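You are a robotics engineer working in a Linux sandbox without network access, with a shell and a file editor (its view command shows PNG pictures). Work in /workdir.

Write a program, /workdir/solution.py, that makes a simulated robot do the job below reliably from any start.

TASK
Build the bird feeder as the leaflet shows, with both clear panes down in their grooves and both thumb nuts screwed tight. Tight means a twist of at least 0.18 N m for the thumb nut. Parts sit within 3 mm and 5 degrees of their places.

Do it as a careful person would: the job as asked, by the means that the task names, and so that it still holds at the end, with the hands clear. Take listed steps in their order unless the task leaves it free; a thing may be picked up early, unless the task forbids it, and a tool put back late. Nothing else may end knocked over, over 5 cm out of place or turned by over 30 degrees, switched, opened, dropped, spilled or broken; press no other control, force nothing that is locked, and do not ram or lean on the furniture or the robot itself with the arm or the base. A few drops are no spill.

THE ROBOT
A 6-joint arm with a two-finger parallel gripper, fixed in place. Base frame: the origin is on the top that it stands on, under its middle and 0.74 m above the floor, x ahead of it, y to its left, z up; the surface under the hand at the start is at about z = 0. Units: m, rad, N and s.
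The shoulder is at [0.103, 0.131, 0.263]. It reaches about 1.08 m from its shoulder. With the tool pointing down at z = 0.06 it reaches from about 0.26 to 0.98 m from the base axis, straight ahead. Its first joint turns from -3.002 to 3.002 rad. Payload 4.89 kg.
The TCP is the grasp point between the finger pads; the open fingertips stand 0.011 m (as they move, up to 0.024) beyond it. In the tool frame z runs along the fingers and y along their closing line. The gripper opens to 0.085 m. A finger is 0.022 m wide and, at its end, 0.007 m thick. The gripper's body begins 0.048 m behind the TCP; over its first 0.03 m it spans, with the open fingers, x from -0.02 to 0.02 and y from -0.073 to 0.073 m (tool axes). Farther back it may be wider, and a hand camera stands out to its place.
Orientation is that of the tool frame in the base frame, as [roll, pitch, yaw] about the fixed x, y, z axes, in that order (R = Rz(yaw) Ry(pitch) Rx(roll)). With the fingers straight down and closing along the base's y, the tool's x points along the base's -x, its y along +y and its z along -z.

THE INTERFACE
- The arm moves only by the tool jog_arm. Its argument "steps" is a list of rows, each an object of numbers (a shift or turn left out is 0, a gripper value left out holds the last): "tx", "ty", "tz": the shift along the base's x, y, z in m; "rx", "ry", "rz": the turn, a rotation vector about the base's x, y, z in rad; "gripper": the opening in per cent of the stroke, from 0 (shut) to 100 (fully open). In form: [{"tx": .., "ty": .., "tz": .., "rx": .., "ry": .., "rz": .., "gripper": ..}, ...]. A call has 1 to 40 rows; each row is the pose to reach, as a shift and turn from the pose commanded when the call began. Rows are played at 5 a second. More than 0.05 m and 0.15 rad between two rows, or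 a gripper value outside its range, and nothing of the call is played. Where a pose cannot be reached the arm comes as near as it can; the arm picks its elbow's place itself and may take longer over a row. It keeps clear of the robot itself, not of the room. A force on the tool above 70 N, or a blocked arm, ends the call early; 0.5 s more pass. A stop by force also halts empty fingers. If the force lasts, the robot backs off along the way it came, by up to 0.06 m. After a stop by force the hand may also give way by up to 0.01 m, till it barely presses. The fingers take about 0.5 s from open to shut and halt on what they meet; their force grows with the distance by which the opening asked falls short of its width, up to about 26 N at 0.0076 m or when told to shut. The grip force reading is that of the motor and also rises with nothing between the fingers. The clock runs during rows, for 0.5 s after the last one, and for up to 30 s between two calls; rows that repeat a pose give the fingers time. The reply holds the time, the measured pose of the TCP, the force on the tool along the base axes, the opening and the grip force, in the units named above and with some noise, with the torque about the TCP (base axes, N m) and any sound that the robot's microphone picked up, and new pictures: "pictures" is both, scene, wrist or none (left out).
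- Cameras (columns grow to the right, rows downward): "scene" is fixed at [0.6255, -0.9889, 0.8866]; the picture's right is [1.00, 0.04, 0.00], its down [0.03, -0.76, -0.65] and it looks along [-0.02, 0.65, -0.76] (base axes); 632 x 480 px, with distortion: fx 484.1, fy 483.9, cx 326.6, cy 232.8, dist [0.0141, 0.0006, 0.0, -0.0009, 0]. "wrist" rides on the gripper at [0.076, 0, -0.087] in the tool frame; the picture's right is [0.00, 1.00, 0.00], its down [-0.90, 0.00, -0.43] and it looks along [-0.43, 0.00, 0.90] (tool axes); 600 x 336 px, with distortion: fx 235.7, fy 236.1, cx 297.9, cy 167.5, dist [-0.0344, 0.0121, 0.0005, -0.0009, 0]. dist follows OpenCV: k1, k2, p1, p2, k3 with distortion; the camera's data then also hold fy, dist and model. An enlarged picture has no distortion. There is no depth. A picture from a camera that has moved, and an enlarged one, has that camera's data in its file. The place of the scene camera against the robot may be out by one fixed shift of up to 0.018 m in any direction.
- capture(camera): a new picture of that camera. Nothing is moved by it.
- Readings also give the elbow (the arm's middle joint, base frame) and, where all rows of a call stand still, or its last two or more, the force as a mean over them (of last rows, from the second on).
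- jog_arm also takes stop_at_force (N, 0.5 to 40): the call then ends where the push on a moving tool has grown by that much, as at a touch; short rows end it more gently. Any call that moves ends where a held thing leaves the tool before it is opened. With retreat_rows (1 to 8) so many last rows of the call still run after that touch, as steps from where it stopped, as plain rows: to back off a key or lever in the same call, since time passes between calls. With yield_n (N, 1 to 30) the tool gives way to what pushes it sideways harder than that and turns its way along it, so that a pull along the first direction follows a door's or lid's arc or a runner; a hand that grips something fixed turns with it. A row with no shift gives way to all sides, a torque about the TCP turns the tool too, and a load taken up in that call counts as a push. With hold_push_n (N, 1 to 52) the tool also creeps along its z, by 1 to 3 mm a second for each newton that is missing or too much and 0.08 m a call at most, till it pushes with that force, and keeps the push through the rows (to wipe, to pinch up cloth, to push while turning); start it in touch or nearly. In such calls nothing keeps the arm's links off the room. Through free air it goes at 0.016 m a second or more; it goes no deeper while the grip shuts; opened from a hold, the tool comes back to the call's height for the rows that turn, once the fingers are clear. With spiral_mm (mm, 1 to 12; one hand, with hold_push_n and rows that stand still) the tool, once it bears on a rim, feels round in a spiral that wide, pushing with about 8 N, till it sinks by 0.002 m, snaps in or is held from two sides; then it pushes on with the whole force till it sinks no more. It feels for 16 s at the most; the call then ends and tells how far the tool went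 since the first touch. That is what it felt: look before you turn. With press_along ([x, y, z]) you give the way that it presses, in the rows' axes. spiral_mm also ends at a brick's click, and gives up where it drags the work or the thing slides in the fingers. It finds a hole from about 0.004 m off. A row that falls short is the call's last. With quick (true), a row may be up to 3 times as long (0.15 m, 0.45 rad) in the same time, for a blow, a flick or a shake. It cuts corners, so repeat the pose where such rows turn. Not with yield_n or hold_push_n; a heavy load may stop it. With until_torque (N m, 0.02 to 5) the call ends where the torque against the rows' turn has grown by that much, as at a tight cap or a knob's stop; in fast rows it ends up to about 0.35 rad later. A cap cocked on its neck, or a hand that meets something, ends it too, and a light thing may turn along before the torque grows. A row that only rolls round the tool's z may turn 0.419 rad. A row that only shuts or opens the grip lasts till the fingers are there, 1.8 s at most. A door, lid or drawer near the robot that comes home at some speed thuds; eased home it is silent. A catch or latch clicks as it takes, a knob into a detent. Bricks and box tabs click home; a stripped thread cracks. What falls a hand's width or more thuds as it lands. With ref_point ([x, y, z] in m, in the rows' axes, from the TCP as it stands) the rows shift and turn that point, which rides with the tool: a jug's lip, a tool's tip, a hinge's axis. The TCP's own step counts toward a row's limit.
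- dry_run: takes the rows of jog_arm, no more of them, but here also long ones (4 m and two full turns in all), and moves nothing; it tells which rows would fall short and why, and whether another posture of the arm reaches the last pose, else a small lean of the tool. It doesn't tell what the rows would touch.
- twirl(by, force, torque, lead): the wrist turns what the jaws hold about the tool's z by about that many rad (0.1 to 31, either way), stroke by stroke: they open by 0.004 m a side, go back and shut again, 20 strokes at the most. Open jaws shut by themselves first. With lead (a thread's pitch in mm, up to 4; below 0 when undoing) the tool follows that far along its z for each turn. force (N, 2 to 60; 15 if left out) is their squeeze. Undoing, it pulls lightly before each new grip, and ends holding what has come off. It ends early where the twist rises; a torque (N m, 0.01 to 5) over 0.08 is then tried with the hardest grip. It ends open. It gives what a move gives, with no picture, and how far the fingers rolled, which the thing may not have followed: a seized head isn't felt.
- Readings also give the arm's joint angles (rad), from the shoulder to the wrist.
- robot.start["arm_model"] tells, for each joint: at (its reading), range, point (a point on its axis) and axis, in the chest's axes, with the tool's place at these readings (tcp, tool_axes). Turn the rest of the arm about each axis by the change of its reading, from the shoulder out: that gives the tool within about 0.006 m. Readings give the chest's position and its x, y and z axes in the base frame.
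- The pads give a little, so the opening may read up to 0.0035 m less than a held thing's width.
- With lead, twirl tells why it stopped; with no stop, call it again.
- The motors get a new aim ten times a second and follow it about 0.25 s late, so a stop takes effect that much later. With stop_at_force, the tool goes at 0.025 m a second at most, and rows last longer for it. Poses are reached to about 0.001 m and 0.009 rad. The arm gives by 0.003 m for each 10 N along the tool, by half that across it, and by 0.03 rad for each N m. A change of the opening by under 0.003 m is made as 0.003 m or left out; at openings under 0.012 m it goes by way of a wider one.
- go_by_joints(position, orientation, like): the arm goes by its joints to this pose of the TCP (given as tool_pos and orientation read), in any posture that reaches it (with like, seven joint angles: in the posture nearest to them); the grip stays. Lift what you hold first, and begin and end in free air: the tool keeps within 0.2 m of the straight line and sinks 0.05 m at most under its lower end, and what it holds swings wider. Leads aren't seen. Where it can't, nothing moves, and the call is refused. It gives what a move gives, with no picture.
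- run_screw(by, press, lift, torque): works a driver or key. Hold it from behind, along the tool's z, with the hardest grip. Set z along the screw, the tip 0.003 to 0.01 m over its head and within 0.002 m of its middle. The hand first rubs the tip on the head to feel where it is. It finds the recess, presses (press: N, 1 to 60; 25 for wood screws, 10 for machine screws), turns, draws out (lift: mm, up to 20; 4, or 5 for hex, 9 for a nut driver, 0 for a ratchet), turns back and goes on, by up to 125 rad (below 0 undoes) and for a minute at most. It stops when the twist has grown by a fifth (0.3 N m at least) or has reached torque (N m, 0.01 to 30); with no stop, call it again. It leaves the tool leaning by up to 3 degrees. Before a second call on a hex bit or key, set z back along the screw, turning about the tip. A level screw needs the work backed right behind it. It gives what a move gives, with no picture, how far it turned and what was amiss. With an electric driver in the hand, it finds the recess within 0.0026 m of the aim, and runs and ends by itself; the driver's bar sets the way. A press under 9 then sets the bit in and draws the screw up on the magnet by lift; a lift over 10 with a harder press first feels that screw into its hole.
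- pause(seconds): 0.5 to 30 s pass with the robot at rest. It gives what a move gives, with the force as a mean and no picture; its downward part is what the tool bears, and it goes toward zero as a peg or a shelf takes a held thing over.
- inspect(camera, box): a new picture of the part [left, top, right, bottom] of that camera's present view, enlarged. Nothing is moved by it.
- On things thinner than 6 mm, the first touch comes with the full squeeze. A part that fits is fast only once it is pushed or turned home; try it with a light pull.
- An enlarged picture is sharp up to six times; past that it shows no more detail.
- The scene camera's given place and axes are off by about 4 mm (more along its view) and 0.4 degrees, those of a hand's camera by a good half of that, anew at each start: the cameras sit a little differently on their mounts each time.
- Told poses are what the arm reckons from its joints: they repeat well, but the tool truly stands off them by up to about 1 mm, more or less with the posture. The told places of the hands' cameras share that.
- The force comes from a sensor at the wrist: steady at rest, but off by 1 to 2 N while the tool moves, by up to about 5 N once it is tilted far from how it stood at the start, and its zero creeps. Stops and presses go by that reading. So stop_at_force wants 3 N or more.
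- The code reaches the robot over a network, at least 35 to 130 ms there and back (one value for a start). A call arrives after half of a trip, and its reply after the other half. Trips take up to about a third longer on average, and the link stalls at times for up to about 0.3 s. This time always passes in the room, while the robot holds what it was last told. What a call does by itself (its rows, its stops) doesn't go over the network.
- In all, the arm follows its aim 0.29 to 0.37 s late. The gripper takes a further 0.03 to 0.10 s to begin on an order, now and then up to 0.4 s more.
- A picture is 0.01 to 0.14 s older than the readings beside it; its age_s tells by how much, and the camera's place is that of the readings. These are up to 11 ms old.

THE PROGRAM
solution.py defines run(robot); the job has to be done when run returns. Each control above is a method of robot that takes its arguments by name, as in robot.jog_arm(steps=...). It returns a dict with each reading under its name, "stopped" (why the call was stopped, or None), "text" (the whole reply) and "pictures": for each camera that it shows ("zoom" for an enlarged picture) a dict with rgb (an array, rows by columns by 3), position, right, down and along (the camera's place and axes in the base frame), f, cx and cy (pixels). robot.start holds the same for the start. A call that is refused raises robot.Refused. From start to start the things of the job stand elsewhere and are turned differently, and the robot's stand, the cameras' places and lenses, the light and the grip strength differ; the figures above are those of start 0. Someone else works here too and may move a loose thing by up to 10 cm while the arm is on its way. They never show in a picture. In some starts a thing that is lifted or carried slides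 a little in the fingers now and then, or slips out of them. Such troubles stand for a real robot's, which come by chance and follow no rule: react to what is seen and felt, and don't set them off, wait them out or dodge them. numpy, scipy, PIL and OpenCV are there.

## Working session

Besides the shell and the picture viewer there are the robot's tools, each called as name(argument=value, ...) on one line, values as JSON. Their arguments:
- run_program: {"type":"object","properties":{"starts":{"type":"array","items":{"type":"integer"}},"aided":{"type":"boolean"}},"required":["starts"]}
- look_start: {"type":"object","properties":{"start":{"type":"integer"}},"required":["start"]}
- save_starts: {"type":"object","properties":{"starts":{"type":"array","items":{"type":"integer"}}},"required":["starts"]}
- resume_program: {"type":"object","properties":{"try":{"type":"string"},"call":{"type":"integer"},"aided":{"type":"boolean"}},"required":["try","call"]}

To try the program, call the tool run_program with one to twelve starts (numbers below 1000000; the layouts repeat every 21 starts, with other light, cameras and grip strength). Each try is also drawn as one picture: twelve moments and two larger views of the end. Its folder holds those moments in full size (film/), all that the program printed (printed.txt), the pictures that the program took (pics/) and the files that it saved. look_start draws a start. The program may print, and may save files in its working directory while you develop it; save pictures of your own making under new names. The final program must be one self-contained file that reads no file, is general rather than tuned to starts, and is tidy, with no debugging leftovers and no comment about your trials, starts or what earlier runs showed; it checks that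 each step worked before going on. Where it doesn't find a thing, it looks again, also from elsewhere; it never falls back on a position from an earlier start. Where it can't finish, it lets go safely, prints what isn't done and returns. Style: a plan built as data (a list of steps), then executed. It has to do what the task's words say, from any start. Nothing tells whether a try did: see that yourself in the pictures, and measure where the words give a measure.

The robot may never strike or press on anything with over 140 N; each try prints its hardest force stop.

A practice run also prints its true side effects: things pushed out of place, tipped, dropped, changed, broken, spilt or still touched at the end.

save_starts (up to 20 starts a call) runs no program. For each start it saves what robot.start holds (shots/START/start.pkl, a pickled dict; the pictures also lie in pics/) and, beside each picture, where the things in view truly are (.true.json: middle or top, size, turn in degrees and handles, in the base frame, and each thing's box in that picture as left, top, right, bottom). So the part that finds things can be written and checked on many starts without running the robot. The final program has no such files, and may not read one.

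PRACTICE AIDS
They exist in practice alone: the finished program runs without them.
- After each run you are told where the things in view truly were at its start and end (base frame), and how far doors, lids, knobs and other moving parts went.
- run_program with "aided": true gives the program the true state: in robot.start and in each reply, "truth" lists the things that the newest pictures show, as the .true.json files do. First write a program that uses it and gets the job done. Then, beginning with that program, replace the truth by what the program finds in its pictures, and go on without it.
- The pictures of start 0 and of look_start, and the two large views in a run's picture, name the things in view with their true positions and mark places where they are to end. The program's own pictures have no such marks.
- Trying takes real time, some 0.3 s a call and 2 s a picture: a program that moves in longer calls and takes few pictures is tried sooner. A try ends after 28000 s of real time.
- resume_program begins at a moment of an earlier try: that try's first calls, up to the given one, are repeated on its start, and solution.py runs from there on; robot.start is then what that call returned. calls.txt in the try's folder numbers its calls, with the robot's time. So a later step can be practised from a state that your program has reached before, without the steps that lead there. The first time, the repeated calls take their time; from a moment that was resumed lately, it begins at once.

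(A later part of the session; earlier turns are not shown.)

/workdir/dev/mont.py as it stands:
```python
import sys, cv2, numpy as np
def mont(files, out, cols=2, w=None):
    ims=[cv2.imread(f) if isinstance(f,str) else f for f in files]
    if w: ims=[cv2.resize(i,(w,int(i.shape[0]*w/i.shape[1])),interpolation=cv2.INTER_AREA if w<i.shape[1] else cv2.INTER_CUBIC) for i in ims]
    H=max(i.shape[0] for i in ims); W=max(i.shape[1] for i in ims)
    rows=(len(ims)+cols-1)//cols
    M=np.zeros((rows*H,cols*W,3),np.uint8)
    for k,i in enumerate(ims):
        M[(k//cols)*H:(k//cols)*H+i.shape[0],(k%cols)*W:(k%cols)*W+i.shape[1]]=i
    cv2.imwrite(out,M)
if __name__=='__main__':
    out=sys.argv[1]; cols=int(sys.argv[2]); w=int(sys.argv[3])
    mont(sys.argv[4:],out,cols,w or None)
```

```bash
cd /workdir; ls -la . src dev exp runs
```

```text
.:
total 48
drwxr-xr-x  9 agent agent 4096 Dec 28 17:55 .
drwxr-xr-x 22 root  root  4096 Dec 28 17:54 ..
drwxr-xr-x  2 agent agent 4096 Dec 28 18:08 dev
drwxr-xr-x  2 agent agent 4096 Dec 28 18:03 exp
drwxr-xr-x  2 agent agent 4096 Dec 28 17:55 pics
drwxr-xr-x  9 agent agent 4096 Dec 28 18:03 runs
drwxr-xr-x 22 agent agent 4096 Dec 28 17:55 shots
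-rw-r--r--  1 agent agent 5486 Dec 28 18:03 solution.py
drwxr-xr-x  2 agent agent 4096 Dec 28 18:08 src
drwxr-xr-x  3 agent agent 4096 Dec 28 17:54 start0

dev:
total 72
drwxr-xr-x 2 agent agent 4096 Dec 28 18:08 .
drwxr-xr-x 9 agent agent 4096 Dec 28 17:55 ..
-rw-r--r-- 1 agent agent 1505 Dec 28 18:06 c1.py
-rw-r--r-- 1 agent agent 1498 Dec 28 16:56 f1.py
-rw-r--r-- 1 agent agent 1200 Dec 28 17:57 f2.py
-rw-r--r-- 1 agent agent 3031 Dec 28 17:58 f3.py
-rw-r--r-- 1 agent agent 2461 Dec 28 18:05 f4.py
-rw-r--r-- 1 agent agent 2385 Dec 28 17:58 lib.py
-rw-r--r-- 1 agent agent  633 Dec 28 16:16 m1.py
-rw-r--r-- 1 agent agent  529 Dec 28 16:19 m2.py
-rw-r--r-- 1 agent agent 1321 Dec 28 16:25 m3.py
-rw-r--r-- 1 agent agent  684 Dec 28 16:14 mont.py
-rw-r--r-- 1 agent agent  383 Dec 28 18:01 o2.py
-rw-r--r-- 1 agent agent 1353 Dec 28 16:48 ortho.py
-rw-r--r-- 1 agent agent  403 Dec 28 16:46 show.py
-rw-r--r-- 1 agent agent  513 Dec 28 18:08 t1.py
-rw-r--r-- 1 agent agent  196 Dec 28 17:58 twist0_-0.5.pkl
-rw-r--r-- 1 agent agent  196 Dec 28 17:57 twist0_0.pkl

exp:
total 28
drwxr-xr-x 2 agent agent 4096 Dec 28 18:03 .
drwxr-xr-x 9 agent agent 4096 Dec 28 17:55 ..
-rw-r--r-- 1 agent agent 2078 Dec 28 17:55 arm0.py
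-rw-r--r-- 1 agent agent 2345 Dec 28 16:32 e1.py
-rw-r--r-- 1 agent agent 2246 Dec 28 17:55 e2.py
-rw-r--r-- 1 agent agent 1516 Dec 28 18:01 e3.py
-rw-r--r-- 1 agent agent 1431 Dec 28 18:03 e4.py

runs:
total 36
drwxr-xr-x 9 agent agent 4096 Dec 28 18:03 .
drwxr-xr-x 9 agent agent 4096 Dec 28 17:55 ..
drwxr-xr-x 3 agent agent 4096 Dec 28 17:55 002_start1
drwxr-xr-x 3 agent agent 4096 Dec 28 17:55 003_start0
drwxr-xr-x 2 agent agent 4096 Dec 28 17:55 004_start0
drwxr-xr-x 2 agent agent 4096 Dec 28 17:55 005_start0
drwxr-xr-x 4 agent agent 4096 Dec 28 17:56 006_start0
drwxr-xr-x 4 agent agent 4096 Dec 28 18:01 007_start0
drwxr-xr-x 4 agent agent 4096 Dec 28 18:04 008_start0

src:
total 48
drwxr-xr-x 2 agent agent  4096 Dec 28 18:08 .
drwxr-xr-x 9 agent agent  4096 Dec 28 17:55 ..
-rw-r--r-- 1 agent agent  1977 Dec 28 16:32 00_head.py
-rw-r--r-- 1 agent agent  6188 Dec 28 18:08 10_shapes.py
-rw-r--r-- 1 agent agent  5448 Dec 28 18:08 20_kit.py
-rw-r--r-- 1 agent agent 10764 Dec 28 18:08 30_views.py
-rw-r--r-- 1 agent agent  5212 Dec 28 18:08 35_search.py
```

```bash
cd /workdir; cat src/00_head.py src/10_shapes.py src/20_kit.py
```

```text
"""Builds the bird feeder of the leaflet with a six-joint arm, a parallel gripper and two cameras."""
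import math
from dataclasses import dataclass, field

import cv2
import numpy as np
from scipy import ndimage
from scipy.spatial.transform import Rotation

MM = 0.001
DEG = math.pi / 180
UP = np.array([0.0, 0.0, 1.0])


class Trouble(Exception):
    """A step did not work out; the message says what was seen or felt."""


# ---------------------------------------------------------------- geometry

def unit(v):
    v = np.asarray(v, float)
    return v / np.maximum(np.linalg.norm(v, axis=-1, keepdims=True), 1e-12)


def rot(vector):
    return cv2.Rodrigues(np.asarray(vector, float))[0]


def rotvec(matrix):
    return Rotation.from_matrix(matrix).as_rotvec()


def pose(position=(0, 0, 0), turn=None):
    T = np.eye(4)
    T[:3, 3] = position
    if turn is not None:
        T[:3, :3] = turn
    return T


def flat(x=0.0, y=0.0, z=0.0, yaw=0.0):
    return pose((x, y, z), rot(UP * yaw))


def inverse(T):
    return pose(-T[:3, :3].T @ T[:3, 3], T[:3, :3].T)


def apply(T, points):
    return np.asarray(points, float) @ T[:3, :3].T + T[:3, 3]


def shifted(T, by):
    return pose(T[:3, 3] + by, T[:3, :3])


def yaw_of(T):
    return math.atan2(T[1, 0], T[0, 0])


def tilt_of(T):
    return math.acos(np.clip(T[2, 2], -1, 1))


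def wrap(angle, period=2 * math.pi):
    return (angle + period / 2) % period - period / 2


def heading(angle):
    return np.array([math.cos(angle), math.sin(angle), 0.0])


def apart(A, B):
    """Distance and angle between two poses."""
    return np.linalg.norm(A[:3, 3] - B[:3, 3]), np.linalg.norm(rotvec(A[:3, :3] @ B[:3, :3].T))


def hand(position, facing, lean=0.0):
    """Tool pose with the fingers down, the camera looking toward `facing`, the fingertips leaning that way."""
    ahead = heading(facing)
    side = np.cross(UP, ahead)
    return pose(position, rot(-side * lean) @ np.column_stack([-ahead, side, -UP]))


# ---------------------------------------------------------------- shapes

ALONG_X = np.array([[0.0, 0, 1], [1, 0, 0], [0, 1, 0]])
ALONG_Y = np.array([[1.0, 0, 0], [0, 0, -1], [0, 1, 0]])
FACES = 18


class Shape:
    """Convex solids and the edges that show on them. Sizes are given in mm and kept in m."""

    def __init__(self, colour=None, spacing=3.0):
        self.colour, self.spacing = colour, spacing
        self.solids = np.zeros((0, FACES, 4))       # outward normal and offset of each face
        self.edges = np.zeros((0, 7))               # point, direction, signed radius of a round flank
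        self.skin = np.zeros((0, 3))                # points all over the surface
        self.paint = {}                             # colour: points that show it

    def line(self, a, b, radius=0.0):
        a, b = np.array(a, float), np.array(b, float)
        count = max(1, int(np.linalg.norm(b - a) / self.spacing + 0.37))
        points = a + (b - a) * ((np.arange(count) + 0.5) / count)[:, None]
        rest = np.tile([*unit(b - a), radius * MM], (count, 1))
        self.edges = np.vstack([self.edges, np.hstack([points * MM, rest])])
        return self

    def path(self, *points):
            self.line(a, b)
        return self

    def ring(self, centre, radius, axes=np.eye(3), count=None):
        count = count or max(16, int(2 * math.pi * radius / self.spacing))
        angles = (np.arange(count) + 0.5) * 2 * math.pi / count
        out = np.column_stack([np.cos(angles), np.sin(angles), np.zeros(count)])
        rows = [(out @ axes.T * radius + centre) * MM, np.cross(UP, out) @ axes.T, np.zeros((count, 1))]
        self.edges = np.vstack([self.edges, np.hstack(rows)])
        return self

    def prism(self, outline, low, high, axes=np.eye(3), edges=True, painted=True):
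        """A convex, anticlockwise outline drawn out along the third of the axes."""
        outline = np.array(outline, float)
        foot, top = (np.column_stack([outline, np.full(len(outline), h)]) @ axes.T for h in (low, high))
        normals = unit(np.cross(np.roll(foot, -1, 0) - foot, axes[:, 2]))
        faces = [[*n, n @ p * MM] for n, p in zip(normals, foot)]
        faces += [[*-axes[:, 2], -low * MM]] + [[*axes[:, 2], high * MM]] * (FACES - 1 - len(outline))
        self.solids = np.concatenate([self.solids, [faces]])
        middle = (foot.mean(0) + top.mean(0)) / 2
        skin = []
        for i in range(len(outline)):
            if edges:
                self.line(foot[i - 1], foot[i]).line(top[i - 1], top[i]).line(foot[i], top[i])
            across = np.linspace(foot[i - 1], foot[i], int(np.linalg.norm(foot[i] - foot[i - 1]) / 9) + 1, False)
            for rise in np.linspace(0, high - low, int((high - low) / 9) + 2):
                skin.append(across + rise * axes[:, 2])
            skin += [(across + foot.mean(0)) / 2 + rise * axes[:, 2] for rise in (0, high - low)]
        skin = np.vstack(skin)
        self.skin = np.vstack([self.skin, skin * MM])
        if painted:
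            some = skin[np.random.default_rng(0).permutation(len(skin))[:40]]
            self.painted(self.colour, (middle + 0.75 * (some - middle)) * MM)
        return self

    def box(self, x, y, z, **how):
        (x0, x1), (y0, y1) = sorted(x), sorted(y)
        return self.prism([(x0, y0), (x1, y0), (x1, y1), (x0, y1)], *z, **how)

    def cylinder(self, centre, radius, low, high, axes=np.eye(3), rims=(0, 1), flanks=True, painted=True):
        angles = np.arange(FACES - 2) * 2 * math.pi / (FACES - 2)
        outline = np.column_stack([np.cos(angles), np.sin(angles)]) * radius + centre
        self.prism(outline, low, high, axes, edges=False, painted=painted)
        ends = [axes @ (*centre, h) for h in (low, high)]
        for rim in rims:
            self.ring(ends[rim], radius, axes)
        return self.line(*ends, radius).line(*ends, -radius) if flanks else self

    def add(self, other, T):
        edges = np.hstack([apply(T, other.edges[:, :3]), other.edges[:, 3:6] @ T[:3, :3].T, other.edges[:, 6:]])
        self.edges = np.vstack([self.edges, edges])
        self.solids = np.concatenate([self.solids, other.solids_at(T)])
        self.skin = np.vstack([self.skin, apply(T, other.skin)])
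        for colour, points in other.paint.items():
            self.painted(colour, apply(T, points))
        return self

    def painted(self, colour, points):
        self.paint[colour] = np.vstack([self.paint.get(colour, points[:0]), points])

    def solids_at(self, T):
        normals = self.solids[..., :3] @ T[:3, :3].T
        return np.concatenate([normals, (self.solids[..., 3] + normals @ T[:3, 3])[..., None]], -1)

    def outline(self, T, eye):
        """Edge points and their directions at the pose T, with round flanks as seen from the eye."""
        points, along, radius = apply(T, self.edges[:, :3]), self.edges[:, 3:6] @ T[:3, :3].T, self.edges[:, 6:]
        toward = eye - points
        toward -= along * np.sum(toward * along, 1, keepdims=True)
        near = np.minimum(abs(radius) / np.maximum(np.linalg.norm(toward, axis=1, keepdims=True), 1e-9), 1)
        toward = unit(toward)
        return points + abs(radius) * near * toward + radius * np.sqrt(1 - near ** 2) * np.cross(along, toward), along


def hidden(eye, points, solids, grow=-0.3 * MM):
    """Which of the points the solids hide from the eye."""
    if not len(solids) or not len(points):
        return np.zeros(len(points), bool)
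    room = (solids[..., 3] + grow - solids[..., :3] @ eye).astype(np.float32)[..., None]
    speed = (solids[..., :3] @ (points - eye).T).astype(np.float32)
    when = room / np.where(abs(speed) < 1e-9, np.float32(1e-9), speed)
    enter = np.where(speed <= -1e-9, when, 0).max(1)
    leave = np.where(speed > -1e-9, when, 1).min(1)
    return (np.maximum(enter, 0) < np.minimum(leave, 1)).any(0)


def distances(points, solids):
    """How far each point is outside the nearest solid (never more than the true distance)."""
    if not len(solids) or not len(points):
        return np.ones(len(points))
    return (solids[..., :3] @ points.T - solids[..., 3:]).max(1).min(0)


# ---------------------------------------------------------------- the kit

def floor_shape():
    s = Shape("brown", 4).box((-160, 160), (-100, 100), (0, 18), edges=False)
    for k in (1, -1):
        s.line((-148, 100 * k, 18), (148, 100 * k, 18)).line((160 * k, -88, 18), (160 * k, 88, 18))
        s.cylinder((70 * k, 0), 3.9, 18, 168, rims=(1,), painted=False)
        s.cylinder((25 * k, 0), 3, 18, 24, rims=(1,), flanks=False, painted=False)
        s.box((54.7 * k, 60.5 * k), (-45, 45), (18, 24), painted=False)
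        s.box((79.5 * k, 85.4 * k), (-45, 45), (18, 24), painted=False)
        s.ring((128 * k, 45 * k, 18), 6.1).ring((127.8 * k, -45 * k, 18), 21.1)
        for j in (1, -1):
            for x, y, top in (((60.3, 82), (72.8, 78.3), 41.7), ((60.3, 82), (91.5, 97.6), 41.7),
                              ((76, 82), (78.3, 91.5), 41.7), ((60.3, 76), (78.3, 91.5), 31)):
                s.box(np.multiply(x, k), np.multiply(y, j), (18, top), painted=False)
    return s


def leaflet_shape():
    """The leaning sheet with its printed grid, and the room behind it."""
    s = Shape(spacing=10)
    rise = np.array([0, math.sin(30 * DEG), math.cos(30 * DEG)])
    s.prism([(0.5, 0), (190, 0), (154, 266)], -213, 213, ALONG_X, edges=False, painted=False)
    lines = [((-213, v), (213, v)) for v in (0, 7, 96, 186, 274, 307)]
    lines += [((u, 0), (u, 307)) for u in (-213, 213)] + [((u, 7), (u, 274)) for u in (-205, -123, 41, 205)]
    lines += [((u, 96), (u, 274)) for u in (-41, 123)]
    for ends in lines:
        s.line(*[(u, 0, 0) + rise * v for u, v in ends])
    return s


def gable_shape():
    """The grooves are in the face toward +y."""
    s = Shape("wood").prism([(-50, 0), (50, 0), (50, 85), (14, 110), (-14, 110), (-50, 85)], -9, 9, ALONG_Y)
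    for k in (1, -1):
        near, far = (33.8 * k, 96.3), (38.2 * k, 93.2)
        s.path((near[0], 9, 20), *[(x, y, z) for (x, z), y in ((near, 9), (near, 4), (far, 4), (far, 9))],
               (far[0], 9, 20))
    return s.ring((0, 0, 110), 4.4)


def roof_shape():
    s = Shape("green").box((-95, 95), (-14, 14), (38.3, 58))
    s.prism([(14, 38.3), (68, 0), (70.2, 7.2), (14, 45.5)], -95, 95, ALONG_X, edges=False)
    s.prism([(-68, 0), (-14, 38.3), (-14, 45.5), (-70.2, 7.2)], -95, 95, ALONG_X, edges=False)
    for k in (1, -1):
        s.path((95, 14 * k, 45.5), (95, 70.2 * k, 7.2), (-95, 70.2 * k, 7.2), (-95, 14 * k, 45.5), (95, 14 * k, 45.5))
        s.ring((70 * k, 0, 58), 4.4)
    return s


def perch_rack_shape():
    s = Shape("wood").box((-55, 55), (-40, 40), (0, 4))
    for x in ((-55, -45), (45, 55)):
        for y in ((-40, -28.3), (-15.7, 15.7), (28.3, 40)):
            s.box(x, y, (4, 21.3))
    return s


def peg_block_shape():
    return Shape("wood").box((-45, 45), (-20, 20), (0, 25)).ring((24, 0, 25), 7.3).ring((-24, 0, 25), 7.3)


def stand_shape():
    s = Shape("wood").box((-45, 45), (-95, 95), (0, 6))
    for slot, half in ((-72, 9.8), (-15, 9.8), (35, 2.3), (75, 2.3)):
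        for k in (1, -1):
            s.box((-45, 45), (slot + k * half, slot + k * (half + 6.8)), (6, 26), painted=False)
    return s


def ring_shape(colour, outer, inner, height, bevel=0.0):
    s = Shape(colour, 1.5).cylinder((0, 0), outer, 0, height - bevel)
    return s.ring((0, 0, height - bevel), inner)


@dataclass(eq=False)
class Kind:
    """A sort of thing. Its origin is under its middle, and the fingers close along its y."""
    name: str
    shape: Shape
    turns: int = 2              # it looks the same at this many turns about z; 0 if it is round
    width: float = 0.0          # between the fingers
    tips: float = 0.0           # height on it down to which the fingertips go
    offsets: tuple = (0.0,)     # places along its x where it may be taken
    holds: tuple = ()           # (kind, pose) of what a holder comes with


WEDGE = Kind("seed wedge", Shape("wood").prism([(-20, 0), (20, 0), (20, 12), (0, 26), (-20, 12)], -45, 45, ALONG_X),
             2, 40 * MM, 2.5 * MM, (22 * MM, -22 * MM))
PERCH = Kind("perch", Shape("wood").cylinder((0, 6), 6, -74.5, 74.5, ALONG_X), 2, 12 * MM, -2 * MM)
DISH = Kind("water dish", Shape("blue").cylinder((0, 0), 24.8, 16, 33.6).ring((0, 0, 33.6), 21.7)
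            .cylinder((0, 0), 20.6, 0, 16, rims=(0,)), 0, 50 * MM, 18 * MM)
PEG = Kind("suet peg", Shape("red", 2).cylinder((0, 0), 6, 0, 79.2), 0, 12 * MM, 58 * MM)
ROLL = Kind("suet roll", ring_shape("wood", 23, 7.5, 45, 1.6), 0, 46 * MM, 19 * MM)
GABLE = Kind("gable", gable_shape(), 1, 18 * MM, 88 * MM)
PANE = Kind("pane", Shape("glass").box((-65, 65), (-1.5, 1.5), (0, 76)), 2, 3 * MM, 56 * MM)
ROOF = Kind("roof", roof_shape(), 2, 28 * MM, 47 * MM)
WASHER = Kind("washer", ring_shape("black", 11, 4.5, 9), 0, 22 * MM, 1.5 * MM)
NUT = Kind("thumb nut", Shape("brass", 1.5).cylinder((0, 0), 13.35, 6, 15.7).ring((0, 0, 15.7), 4.4)
           .cylinder((0, 0), 8, 0, 6, rims=(), flanks=False, painted=False), 0, 27 * MM, 6 * MM)

FLOOR = Kind("feeder floor", floor_shape())
LEAFLET = Kind("leaflet", leaflet_shape(), 1)
PEG_BLOCK = Kind("peg block", peg_block_shape(), holds=tuple((PEG, flat(x * MM, 0, 5 * MM)) for x in (24, -24)))
PERCH_RACK = Kind("perch rack", perch_rack_shape(), holds=tuple((PERCH, flat(0, y * MM, 14 * MM)) for y in (22, -22)))
STAND = Kind("gable stand", stand_shape(), 1, holds=tuple(
    (kind, flat(0, y * MM, 6 * MM)) for kind, y in ((GABLE, -72), (GABLE, -15), (PANE, 35), (PANE, 75))))
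```

```bash
cd /workdir; cat src/30_views.py src/35_search.py; cat dev/lib.py; cat exp/arm0.py
```

```text
# ---------------------------------------------------------------- pictures

# Hue and its spread in degrees, then the least and the most depth of colour.
COLOURS = {"brown": (47, 8, 0.28, 0.9), "wood": (62, 11, 0.13, 0.65), "red": (14, 14, 0.65, 9),
           "blue": (-138, 22, 0.25, 9), "green": (132, 25, 0.2, 9), "brass": (75, 14, 0.7, 9),
           "glass": (-175, 35, 0.07, 0.25)}


def ramp(values, none, full):
    return np.clip((values - none) / (full - none), 0, 1)


def twisted(T, twist):
    """T after a small shift and turn in its own axes."""
    return T @ pose(twist[:3], rot(twist[3:]))


class Mount:
    """How a camera truly sits against its told place."""

    def __init__(self):
        self.twist = np.zeros(6)


class View:
    """A picture with its camera. `screens` are the solids that ride with the camera and block its sight."""

    def __init__(self, picture, mount, screens=np.zeros((0, FACES, 4))):
        axes = np.column_stack([picture[name] for name in ("right", "down", "along")])
        left, _, right = np.linalg.svd(axes)
        self.told, self.mount, self.screens = pose(picture["position"], left @ right), mount, screens
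        self.focal = np.array([picture["f"], picture.get("fy", picture["f"])], float)
        self.middle = np.array([picture["cx"], picture["cy"]], float) - 0.5
        self.dist = np.array(picture.get("dist", np.zeros(5)), float)
        self.rgb = np.ascontiguousarray(picture["rgb"])
        self.size = np.array(self.rgb.shape[1::-1])
        self.maps = {}

    @property
    def camera(self):
        return twisted(self.told, self.mount.twist)

    @property
    def eye(self):
        return self.camera[:3, 3]

    def project(self, points):
        """Pixels of the points, and whether they lie in the picture."""
        local = apply(inverse(self.camera), points)
        depth = np.maximum(local[..., 2], 0.005)
        x, y = local[..., 0] / depth, local[..., 1] / depth
        if self.dist.any():
            k1, k2, p1, p2, k3 = self.dist
            r = np.minimum(x * x + y * y, 4)
            gain = 1 + r * (k1 + r * (k2 + r * k3))
            x, y = x * gain + 2 * p1 * x * y + p2 * (r + 2 * x * x), y * gain + 2 * p2 * x * y + p1 * (r + 2 * y * y)
        pixels = np.stack([x, y], -1) * self.focal + self.middle
        return pixels, (local[..., 2] > 0.02) & np.all((pixels > 1) & (pixels < self.size - 2), -1)

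    def on_level(self, pixels, height):
        """Where the rays through the pixels meet a level plane."""
        plain = (np.reshape(pixels, (-1, 1, 2)) - self.middle) / self.focal
        plain = cv2.undistortPoints(plain, np.eye(3), self.dist).reshape(-1, 2)
        rays = np.column_stack([plain, np.ones(len(plain))]) @ self.camera[:3, :3].T
        return self.eye + rays * (height - self.eye[2]) / np.minimum(rays[:, 2:], -1e-3)

    def sees(self, points, solids=()):
        seen = self.project(points)[1]
        seen[seen] = ~hidden(self.eye, points[seen], self.screens, grow=1.5 * MM)
        seen[seen] = ~hidden(self.eye, points[seen], solids)
        return seen

    def tones(self, blur):
        """The picture as log brightness and two log colour ratios, which shade and exposure hardly change."""
        if blur not in self.maps:
            logs = np.log(cv2.GaussianBlur(self.rgb.astype(np.float32), (0, 0), blur) + 14)
            self.maps[blur] = logs @ np.array([[0.3, 1, 0], [0.5, -1, 1], [0.2, 0, -1]], np.float32)
        return self.maps[blur]

    def share(self, colour):
        """How much each pixel is of that colour, judged against the grey of the table."""
        if "hue" not in self.maps:
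            tones = self.tones(0.8)
            some = tones[::3, ::3].reshape(-1, 3)
            some = some[some[:, 0] > min(math.log(60), np.median(some[:, 0]))]
            grey = np.array([np.median(some[:, 0]), 0, 0])
            for within in (0.3, 0.15, 0.08):
                near = some[np.linalg.norm(some[:, 1:] - grey[1:], axis=1) < within]
                grey = np.median(near, 0) if len(near) > 200 else grey
            light, red, yellow = np.moveaxis(tones - grey.astype(np.float32), -1, 0)
            self.maps.update(light=light, hue=np.arctan2(yellow, red) / DEG, depth=np.hypot(red, yellow))
        if colour not in self.maps:
            if colour == "black":
                share = ramp(self.maps["light"], -0.4, -0.75) * ramp(self.maps["depth"], 0.3, 0.15)
            else:
                hue, spread, least, most = COLOURS[colour]
                share = ramp(abs(wrap(self.maps["hue"] - hue, 360)), spread * 1.7, spread)
                share *= ramp(self.maps["depth"], least / 2, least) * ramp(self.maps["depth"], most * 1.4, most)
            self.maps[colour] = share.astype(np.float32)
        return self.maps[colour]

    def edginess(self, spread):
        """For eight directions, how clear an edge runs that way within `spread` pixels."""
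        if ("edges", spread) not in self.maps:
            tones = self.tones(0.8)
            across, down = (cv2.Sobel(tones, cv2.CV_32F, *way, scale=1 / 8) for way in ((1, 0), (0, 1)))
            xx, xy, yy = (np.sum(a * b, -1) for a, b in ((across, across), (across, down), (down, down)))
            strength, twice = (xx + yy) / (xx + yy + 0.04 ** 2), np.arctan2(2 * xy, xx - yy)
            disc = cv2.getStructuringElement(cv2.MORPH_ELLIPSE, (2 * spread + 1,) * 2)
            maps = [strength * np.maximum(-np.cos(twice - k * math.pi / 4), 0) ** 2 for k in range(8)]
            maps = np.array([cv2.GaussianBlur(cv2.dilate(m, disc), (0, 0), 0.5 + spread / 2) for m in maps])
            self.maps["edges", spread] = (maps - 0.5 * np.roll(maps, 4, 0)).astype(np.float16)
        return self.maps["edges", spread]

    def cells(self, points):
        """Row and column of each point, held within the picture."""
        pixels = np.clip(np.rint(self.project(points)[0]), 0, self.size - 1).astype(int)
        return pixels[..., 1], pixels[..., 0]

    def edge_offsets(self, points, along, reach):
        """Looks for an edge across each point, up to `reach` m to either side.

        Returns its offset (m), its weight, and the direction in space that this offset measures.
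        """
        pixels = self.project(points)[0]
        slope = np.stack([(self.project(points + step * 1e-5)[0] - pixels) / 1e-5 for step in np.eye(3)], -1)
        tangent = np.einsum("nij,nj->ni", slope, along)
        length = np.linalg.norm(tangent, axis=1)
        tangent = unit(tangent)
        normal = tangent[:, ::-1] * [1, -1]
        measure = np.einsum("ni,nij->nj", normal, slope)
        scale = np.linalg.norm(measure, axis=1)
        span = np.maximum(reach * scale, 2.0)[:, None]
        stride = 0.5 if np.median(span) < 8 else 1.0
        count = int(min(np.percentile(span, 80), 60) / stride) + 3
        steps = np.arange(-count, count + 1) * stride
        tones = self.tones(0.8 if stride < 1 else 1.3)
        profile = 0
        for aside in (-2, 0, 2):
            at = ((pixels + tangent * aside * stride)[:, None] + normal[:, None] * steps[:, None]).astype(np.float32)
            profile = profile + cv2.remap(tones, at, None, cv2.INTER_LINEAR, borderMode=cv2.BORDER_REPLICATE) / 3
        change = np.linalg.norm(profile[:, 2:] - profile[:, :-2], axis=-1) / (2 * stride)
        before, here, after = change[:, :-2], change[:, 1:-1], change[:, 2:]
        steps = steps[2:-2]
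        strength = here ** 2 / (here ** 2 + 0.03 ** 2)
        worth = strength * np.exp(-(steps / span) ** 2) * ((here >= before) & (here > after) & (abs(steps) <= span))
        best = np.arange(len(points)), worth.argmax(1)
        bend = np.minimum(before[best] + after[best] - 2 * here[best], -1e-6)
        offset = steps[best[1]] + stride * np.clip((before[best] - after[best]) / (2 * bend), -0.5, 0.5)
        weight = strength[best] * (worth[best] > 0.03) * np.minimum(length / scale * 1.5, 1)
        return offset / scale, weight, measure / scale[:, None], scale


@dataclass
class Fit:
    T: np.ndarray
    match: float            # share of the edges in sight that were found where the pose puts them
    count: int              # edge points in sight
    colour: float = 0.0     # how much more of the thing's colour lies on it than around it


def fit(shape, T, views, freedom, reach=4 * MM, others=(), mount=None, level=False):
    """Moves a shape from the pose T onto the edges in the views.

    `freedom` is how far it may plausibly shift and turn along its own axes, `others` are solids that may hide it.
    With `level` these axes are upright, however the thing lies. With `mount`, that camera's seat is fitted too.
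    """
    if level and tilt_of(T) > 1e-6:
        lying = pose(turn=T[:3, :3])
        found = fit(Shape().add(shape, lying), pose(T[:3, 3]), views, freedom, reach, others)
        return Fit(found.T @ lying, found.match, found.count)
    spread = np.maximum(np.concatenate([freedom, [3 * MM] * 3 + [0.3 * DEG] * 3 if mount else np.zeros(6)]), 1e-8)
    state = np.concatenate([np.zeros(6), mount.twist if mount else np.zeros(6)])
    start, sight, match, count = T, [None] * len(views), 0.0, 0
    reaches = [reach] * 2 + [max(reach * 0.7 ** k, 0.8 * MM) for k in range(1, 9)]
    for turn, reach in enumerate(reaches):
        rows = []
        for i, view in enumerate(views):
            points, along = shape.outline(T, view.eye)
            if turn % 4 == 0:
                sight[i] = view.sees(points, np.concatenate([shape.solids_at(T), np.reshape(others, (-1, FACES, 4))]))
            points, along = points[sight[i]], along[sight[i]]
            if len(points):
                offset, weight, measure, scale = view.edge_offsets(points, along, reach)
                moves = [sign * part @ F[:3, :3] for sign, F in ((1, T), (-1, view.camera))
                         for part in (measure, np.cross(points - F[:3, 3], measure))]
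                rows.append(np.column_stack([offset, weight, 0.08 * MM + 0.4 / scale, *moves]))
        if not rows:
            return Fit(T, 0.0, 0)
        rows = np.vstack(rows)
        offset, weight, noise, moves = rows[:, 0], rows[:, 1], rows[:, 2], rows[:, 3:] * spread
        change = np.zeros(12)
        for _ in range(4):
            trust = weight / (1 + ((offset - moves @ change) / (noise + reach / 4)) ** 2) ** 2 / (3 * noise) ** 2
            change = np.linalg.solve(moves.T * trust @ moves + np.eye(12), moves.T @ (trust * offset) - state / spread)
        state += change * spread
        T = twisted(start, state[:6])
        if mount:
            mount.twist = state[6:].copy()
        match = float(np.mean((abs(offset - moves @ change) < 2.5 * noise) & (weight > 0.08)))
        count = len(rows)
    return Fit(T, match, count)


# ---------------------------------------------------------------- finding things

NO_SOLIDS = np.zeros((0, FACES, 4))
ON_TABLE = np.array([10 * MM, 10 * MM, 0, 0, 0, 5 * DEG])


def thinned(rows, most):
    return rows[np.linspace(0, len(rows) - 1, min(most, len(rows))).astype(int)]


def square(radius, step):
    """Level offsets on a grid."""
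    ticks = np.arange(-math.ceil(radius / step), math.ceil(radius / step) + 1) * step
    return np.stack([*np.meshgrid(ticks, ticks, indexing="ij"), np.zeros((len(ticks),) * 2)], -1)


def surround(skin):
    """Points on the table just outside a thing."""
    ways = np.array([heading(a) for a in np.arange(24) * 15 * DEG])
    corners = skin[np.argmax(skin @ ways.T, 0)] * [1, 1, 0] + ways * 7 * MM
    return np.vstack([corners + (np.roll(corners, 1, 0) - corners) * k for k in (0, 0.33, 0.67)])


def likeness(shape, T, views, others, offsets=np.zeros((1, 3)), slack=2 * MM):
    """How well the shape's edges and its colours agree with the views, at T moved by each of the offsets."""
    solids = np.concatenate([shape.solids_at(T), others])
    around = surround(apply(T, shape.skin))
    total, weights = np.zeros((2, len(offsets))), 0.0
    for view in views:
        points, along = (thinned(rows, 160) for rows in shape.outline(T, view.eye))
        seen = view.sees(points, solids)
        if seen.sum() < 12:
            continue
        points, along = points[seen], along[seen]
        scale = view.focal[0] / np.linalg.norm(points.mean(0) - view.eye)
        tangent = view.project(points + along * 1e-4)[0] - view.project(points)[0]
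        way = np.rint(np.arctan2(tangent[:, 1], tangent[:, 0]) * 8 / math.pi).astype(int) % 8
        edges = view.edginess(int(2 ** np.clip(round(math.log2(slack * scale)), 0, 4)))
        edges = edges[(way, *view.cells(points + offsets[:, None]))].mean(1, dtype=np.float32)
        colours = []
        for colour, paint in shape.paint.items():
            inside, outside = apply(T, thinned(paint, 40)), around[view.sees(around, solids)]
            inside = inside[view.sees(inside, others)]
            if len(inside) > 4 and (colour != "glass" or len(shape.paint) == 1):
                shares = [view.share(colour)[view.cells(p + offsets[:, None])].sum(1) / max(len(p), 1)
                          for p in (inside, outside)]
                colours.append(shares[0] - shares[1])
        weight = seen.mean() * min(scale, 1000)
        total += weight * np.array([edges, np.mean(colours, 0) if colours else edges])
        weights += weight
    return total / max(weights, 1e-9)


def spots(shape, rest, views, others, centre, radius, most):
    """Places near the centre where the views show the shape's colour."""
    paint = apply(rest, shape.paint[shape.colour])
    size = np.ptp(apply(rest, shape.skin)[:, :2], axis=0).min()
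    step = float(np.clip(size / 5, 5 * MM, 15 * MM))
    grid = square(radius, step) + [*centre[:2], paint[:, 2].mean()]
    points = grid.reshape(-1, 3)
    shown, looks = np.zeros(len(points)), np.zeros(len(points))
    for view in views:
        seen = view.project(points)[1]
        share = view.share(shape.colour)[view.cells(points)] * seen
        tinted = share > 0.2
        seen[tinted] = view.sees(points[tinted], others)
        weight = seen / np.linalg.norm(points - view.eye, axis=1) ** 2
        shown, looks = shown + share * weight, looks + weight
    shown = (shown / np.maximum(looks, 1e-9)).reshape(grid.shape[:2])
    shown = ndimage.gaussian_filter(shown, size / 4 / step) - 0.7 * ndimage.gaussian_filter(shown, size / step)
    peaks = np.argwhere((shown == ndimage.maximum_filter(shown, 5)) & (shown > 0.05))
    return [grid[i, j] * [1, 1, 0] for i, j in sorted(peaks, key=lambda p: -shown[tuple(p)])[:most]]


def match_near(shape, rest, yaws, views, others, place, radius):
    """The best fit of the shape, resting as `rest` and turned by one of the yaws, around a place."""
    step = max(2.5 * MM, radius / 7)
    offsets = square(radius, step).reshape(-1, 3)
    views = sorted((v for v in views if v.sees(place[None] + UP * 0.01)[0] or radius > 0.05),
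                   key=lambda v: np.linalg.norm(v.eye - place))[:4]
    trials = []
    for yaw in yaws:
        T = flat(*place, yaw) @ rest
        score = likeness(shape, T, views, others, offsets, step * 0.7).sum(0)
        trials.append((score.max(), shifted(T, offsets[score.argmax()])))
    T = max(trials, key=lambda trial: trial[0])[1]
    found = fit(shape, T, views, ON_TABLE, 1.5 * step, others, level=True)
    found.colour = likeness(shape, found.T, views, others)[1, 0]
    return found


def search(shape, turns, views, others, centre, radius, rest=np.eye(4), most=6):
    """Fits of the shape on the table within the radius of the centre, the best first."""
    size = np.linalg.norm(apply(rest, shape.skin)[:, :2], axis=1).max()
    yaws = np.arange(0, 2 * math.pi / turns, max(7 * MM / size, 5 * DEG)) if turns else [0.0]
    fits = [match_near(shape, rest, yaws, views, others, place, max(0.45 * size, 12 * MM))
            for place in spots(shape, rest, views, others, centre, radius, most)]
    return sorted(fits, key=lambda found: -found.match - found.colour)
import sys, pickle, glob, json, time, os
sys.path.insert(0,'/workdir/dev')
from mont import mont

for _f in sorted(glob.glob('/workdir/src/*.py')):
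    exec(compile(open(_f).read(),_f,'exec'))
np.set_printoptions(precision=2,suppress=True,linewidth=170)
def overlay(view, items, k=2, others=(), label=None, gamma=0.7):
    im=cv2.resize(view.rgb[:,:,::-1],None,fx=k,fy=k,interpolation=cv2.INTER_CUBIC)
    im=(255*(im/255.)**gamma).astype(np.uint8)
    for shape,T in items:
        P,_=shape.outline(T,view.eye); s=view.sees(P,np.concatenate([shape.solids_at(T),np.reshape(others,(-1,FACES,4))]))
        for u,v in view.project(P[s])[0]:
            cv2.circle(im,(int(((u+.5)*k-.5)*8),int(((v+.5)*k-.5)*8)),8 if k>1.2 else 4,(255,255,0),-1,cv2.LINE_AA,3)
    if label: cv2.putText(im,label,(5,18),0,0.55,(0,255,255),1)
    return im
def shapefit(build, par, T, views, freedom, mount=None, reaches=(3,3,2,2,1.5,1,1,.8,.6,.6), others=(), sig=2.0, fixed=()):
    par=dict(par); names=[n for n in par if n not in fixed]
    for reach in reaches:
        reach*=MM; S=build(**par); Ss=[build(**{**par,n:par[n]+1e-5}) for n in names]; rows=[]
        for v in views:
            P,D=S.outline(T,v.eye); s=v.sees(P,np.concatenate([S.solids_at(T),np.reshape(others,(-1,FACES,4))]))
            if not s.any(): continue
            o,w,m,sc=v.edge_offsets(P[s],D[s],reach)
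            mv=[sg*p@F[:3,:3] for sg,F in ((1,T),(-1,v.camera)) for p in (m,np.cross(P[s]-F[:3,3],m))]
            sh=[np.sum((x.outline(T,v.eye)[0][s]-P[s])*m,1)/1e-5 if len(x.edges)==len(P) else 0*o for x in Ss]
            rows.append(np.column_stack([o,w,0.08*MM+0.4/sc,*mv,*sh]))
        R=np.vstack(rows); sp=np.maximum(np.concatenate([freedom,[3*MM]*3+[.3*DEG]*3 if mount else np.zeros(6),[sig]*len(names)]),1e-9)
        o,w,nz,J=R[:,0],R[:,1],R[:,2],R[:,3:]*sp; c=np.zeros(len(sp))
        for _ in range(5):
            t=w/(1+((o-J@c)/(nz+reach/4))**2)**2/(3*nz)**2
            c=np.linalg.solve(J.T*t@J+np.eye(len(sp)),J.T@(t*o))
        res=o-J@c; c*=sp; T=twisted(T,c[:6])
        if mount: mount.twist=mount.twist+c[6:12]
        for n,d in zip(names,c[12:]): par[n]+=d
    inl=(abs(res)<2.5*nz)&(w>.08)
    print({k:round(float(v),2) for k,v in par.items()},'pos',T[:3,3]*1000,'yaw %.2f'%(yaw_of(T)/DEG),'tilt %.2f match %.3f rms %.3f'%(tilt_of(T)/DEG,inl.mean(),res[inl].std()*1000))
    return par,T

class Arm0:
    def __init__(self, robot):
        self.robot = robot
        self.take(robot.start)
    def take(self, r):
        self.last = r
        self.T = pose(r['tool_pos'], Rotation.from_euler('xyz', r['orientation']).as_matrix())
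        return r
    def rows(self, A, B, step=0.045, turn=0.13, grip=None):
        d = B[:3,3]-A[:3,3]; w = rotvec(B[:3,:3]@A[:3,:3].T)
        n = max(1, math.ceil(max(np.linalg.norm(d)/step, np.linalg.norm(w)/turn)))
        out=[]
        for i in range(1,n+1):
            P = pose(A[:3,3]+d*i/n, rot(w*i/n)@A[:3,:3])
            t = P[:3,3]-self.T[:3,3]; r = rotvec(P[:3,:3]@self.T[:3,:3].T)
            row = dict(zip(('tx','ty','tz','rx','ry','rz'), map(float,[*t,*r])))
            if grip is not None: row['gripper']=float(np.clip(grip/0.085*100,0,100))
            out.append(row)
        return out
    def go(self, *targets, step=0.045, turn=0.13, grip=None, **kw):
        rows=[]; A=self.T
        for B in targets:
            rows+=self.rows(A,B,step,turn,grip); A=B
        if len(rows)>40:
            self.take(self.robot.jog_arm(steps=rows[:40], **kw))
            rows=self.rows(self.T,A,step,turn,grip)[:40]
        r=self.take(self.robot.jog_arm(steps=rows, **kw))
        d,a=apart(self.T,A)
        print('go t=%.1f err %s mm %.4f rad'%(r['time'],np.round((self.T[:3,3]-A[:3,3])*1000,1),a), r['stopped'], r['contact_force'], r['finger_gap'], r['gripper_force'])
        return r
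    def zoom(self, point, k):
        c = apply(inverse(self.T), point)-np.array([0.076,0,-0.087])
        z = c@np.array([-0.43,0,0.903]); u = 298+236*c[1]/z; v = 167.5+236*(c@np.array([-0.903,0,-0.43]))/z
        w,h = 300/k,168/k
        u=np.clip(u,w,600-w); v=np.clip(v,h,336-h)
        return self.robot.inspect(camera='wrist', box=[int(u-w),int(v-h),int(u+w),int(v+h)])

def looking(point, facing, dist, lean=0.0, down=-0.1):
    H = hand((0,0,0), facing, lean)
    ray = unit(np.array([-0.43,0,0.903])+down*np.array([-0.903,0,-0.43]))
    return shifted(H, np.asarray(point)-apply(H, np.array([0.076,0,-0.087])+ray*dist))
```

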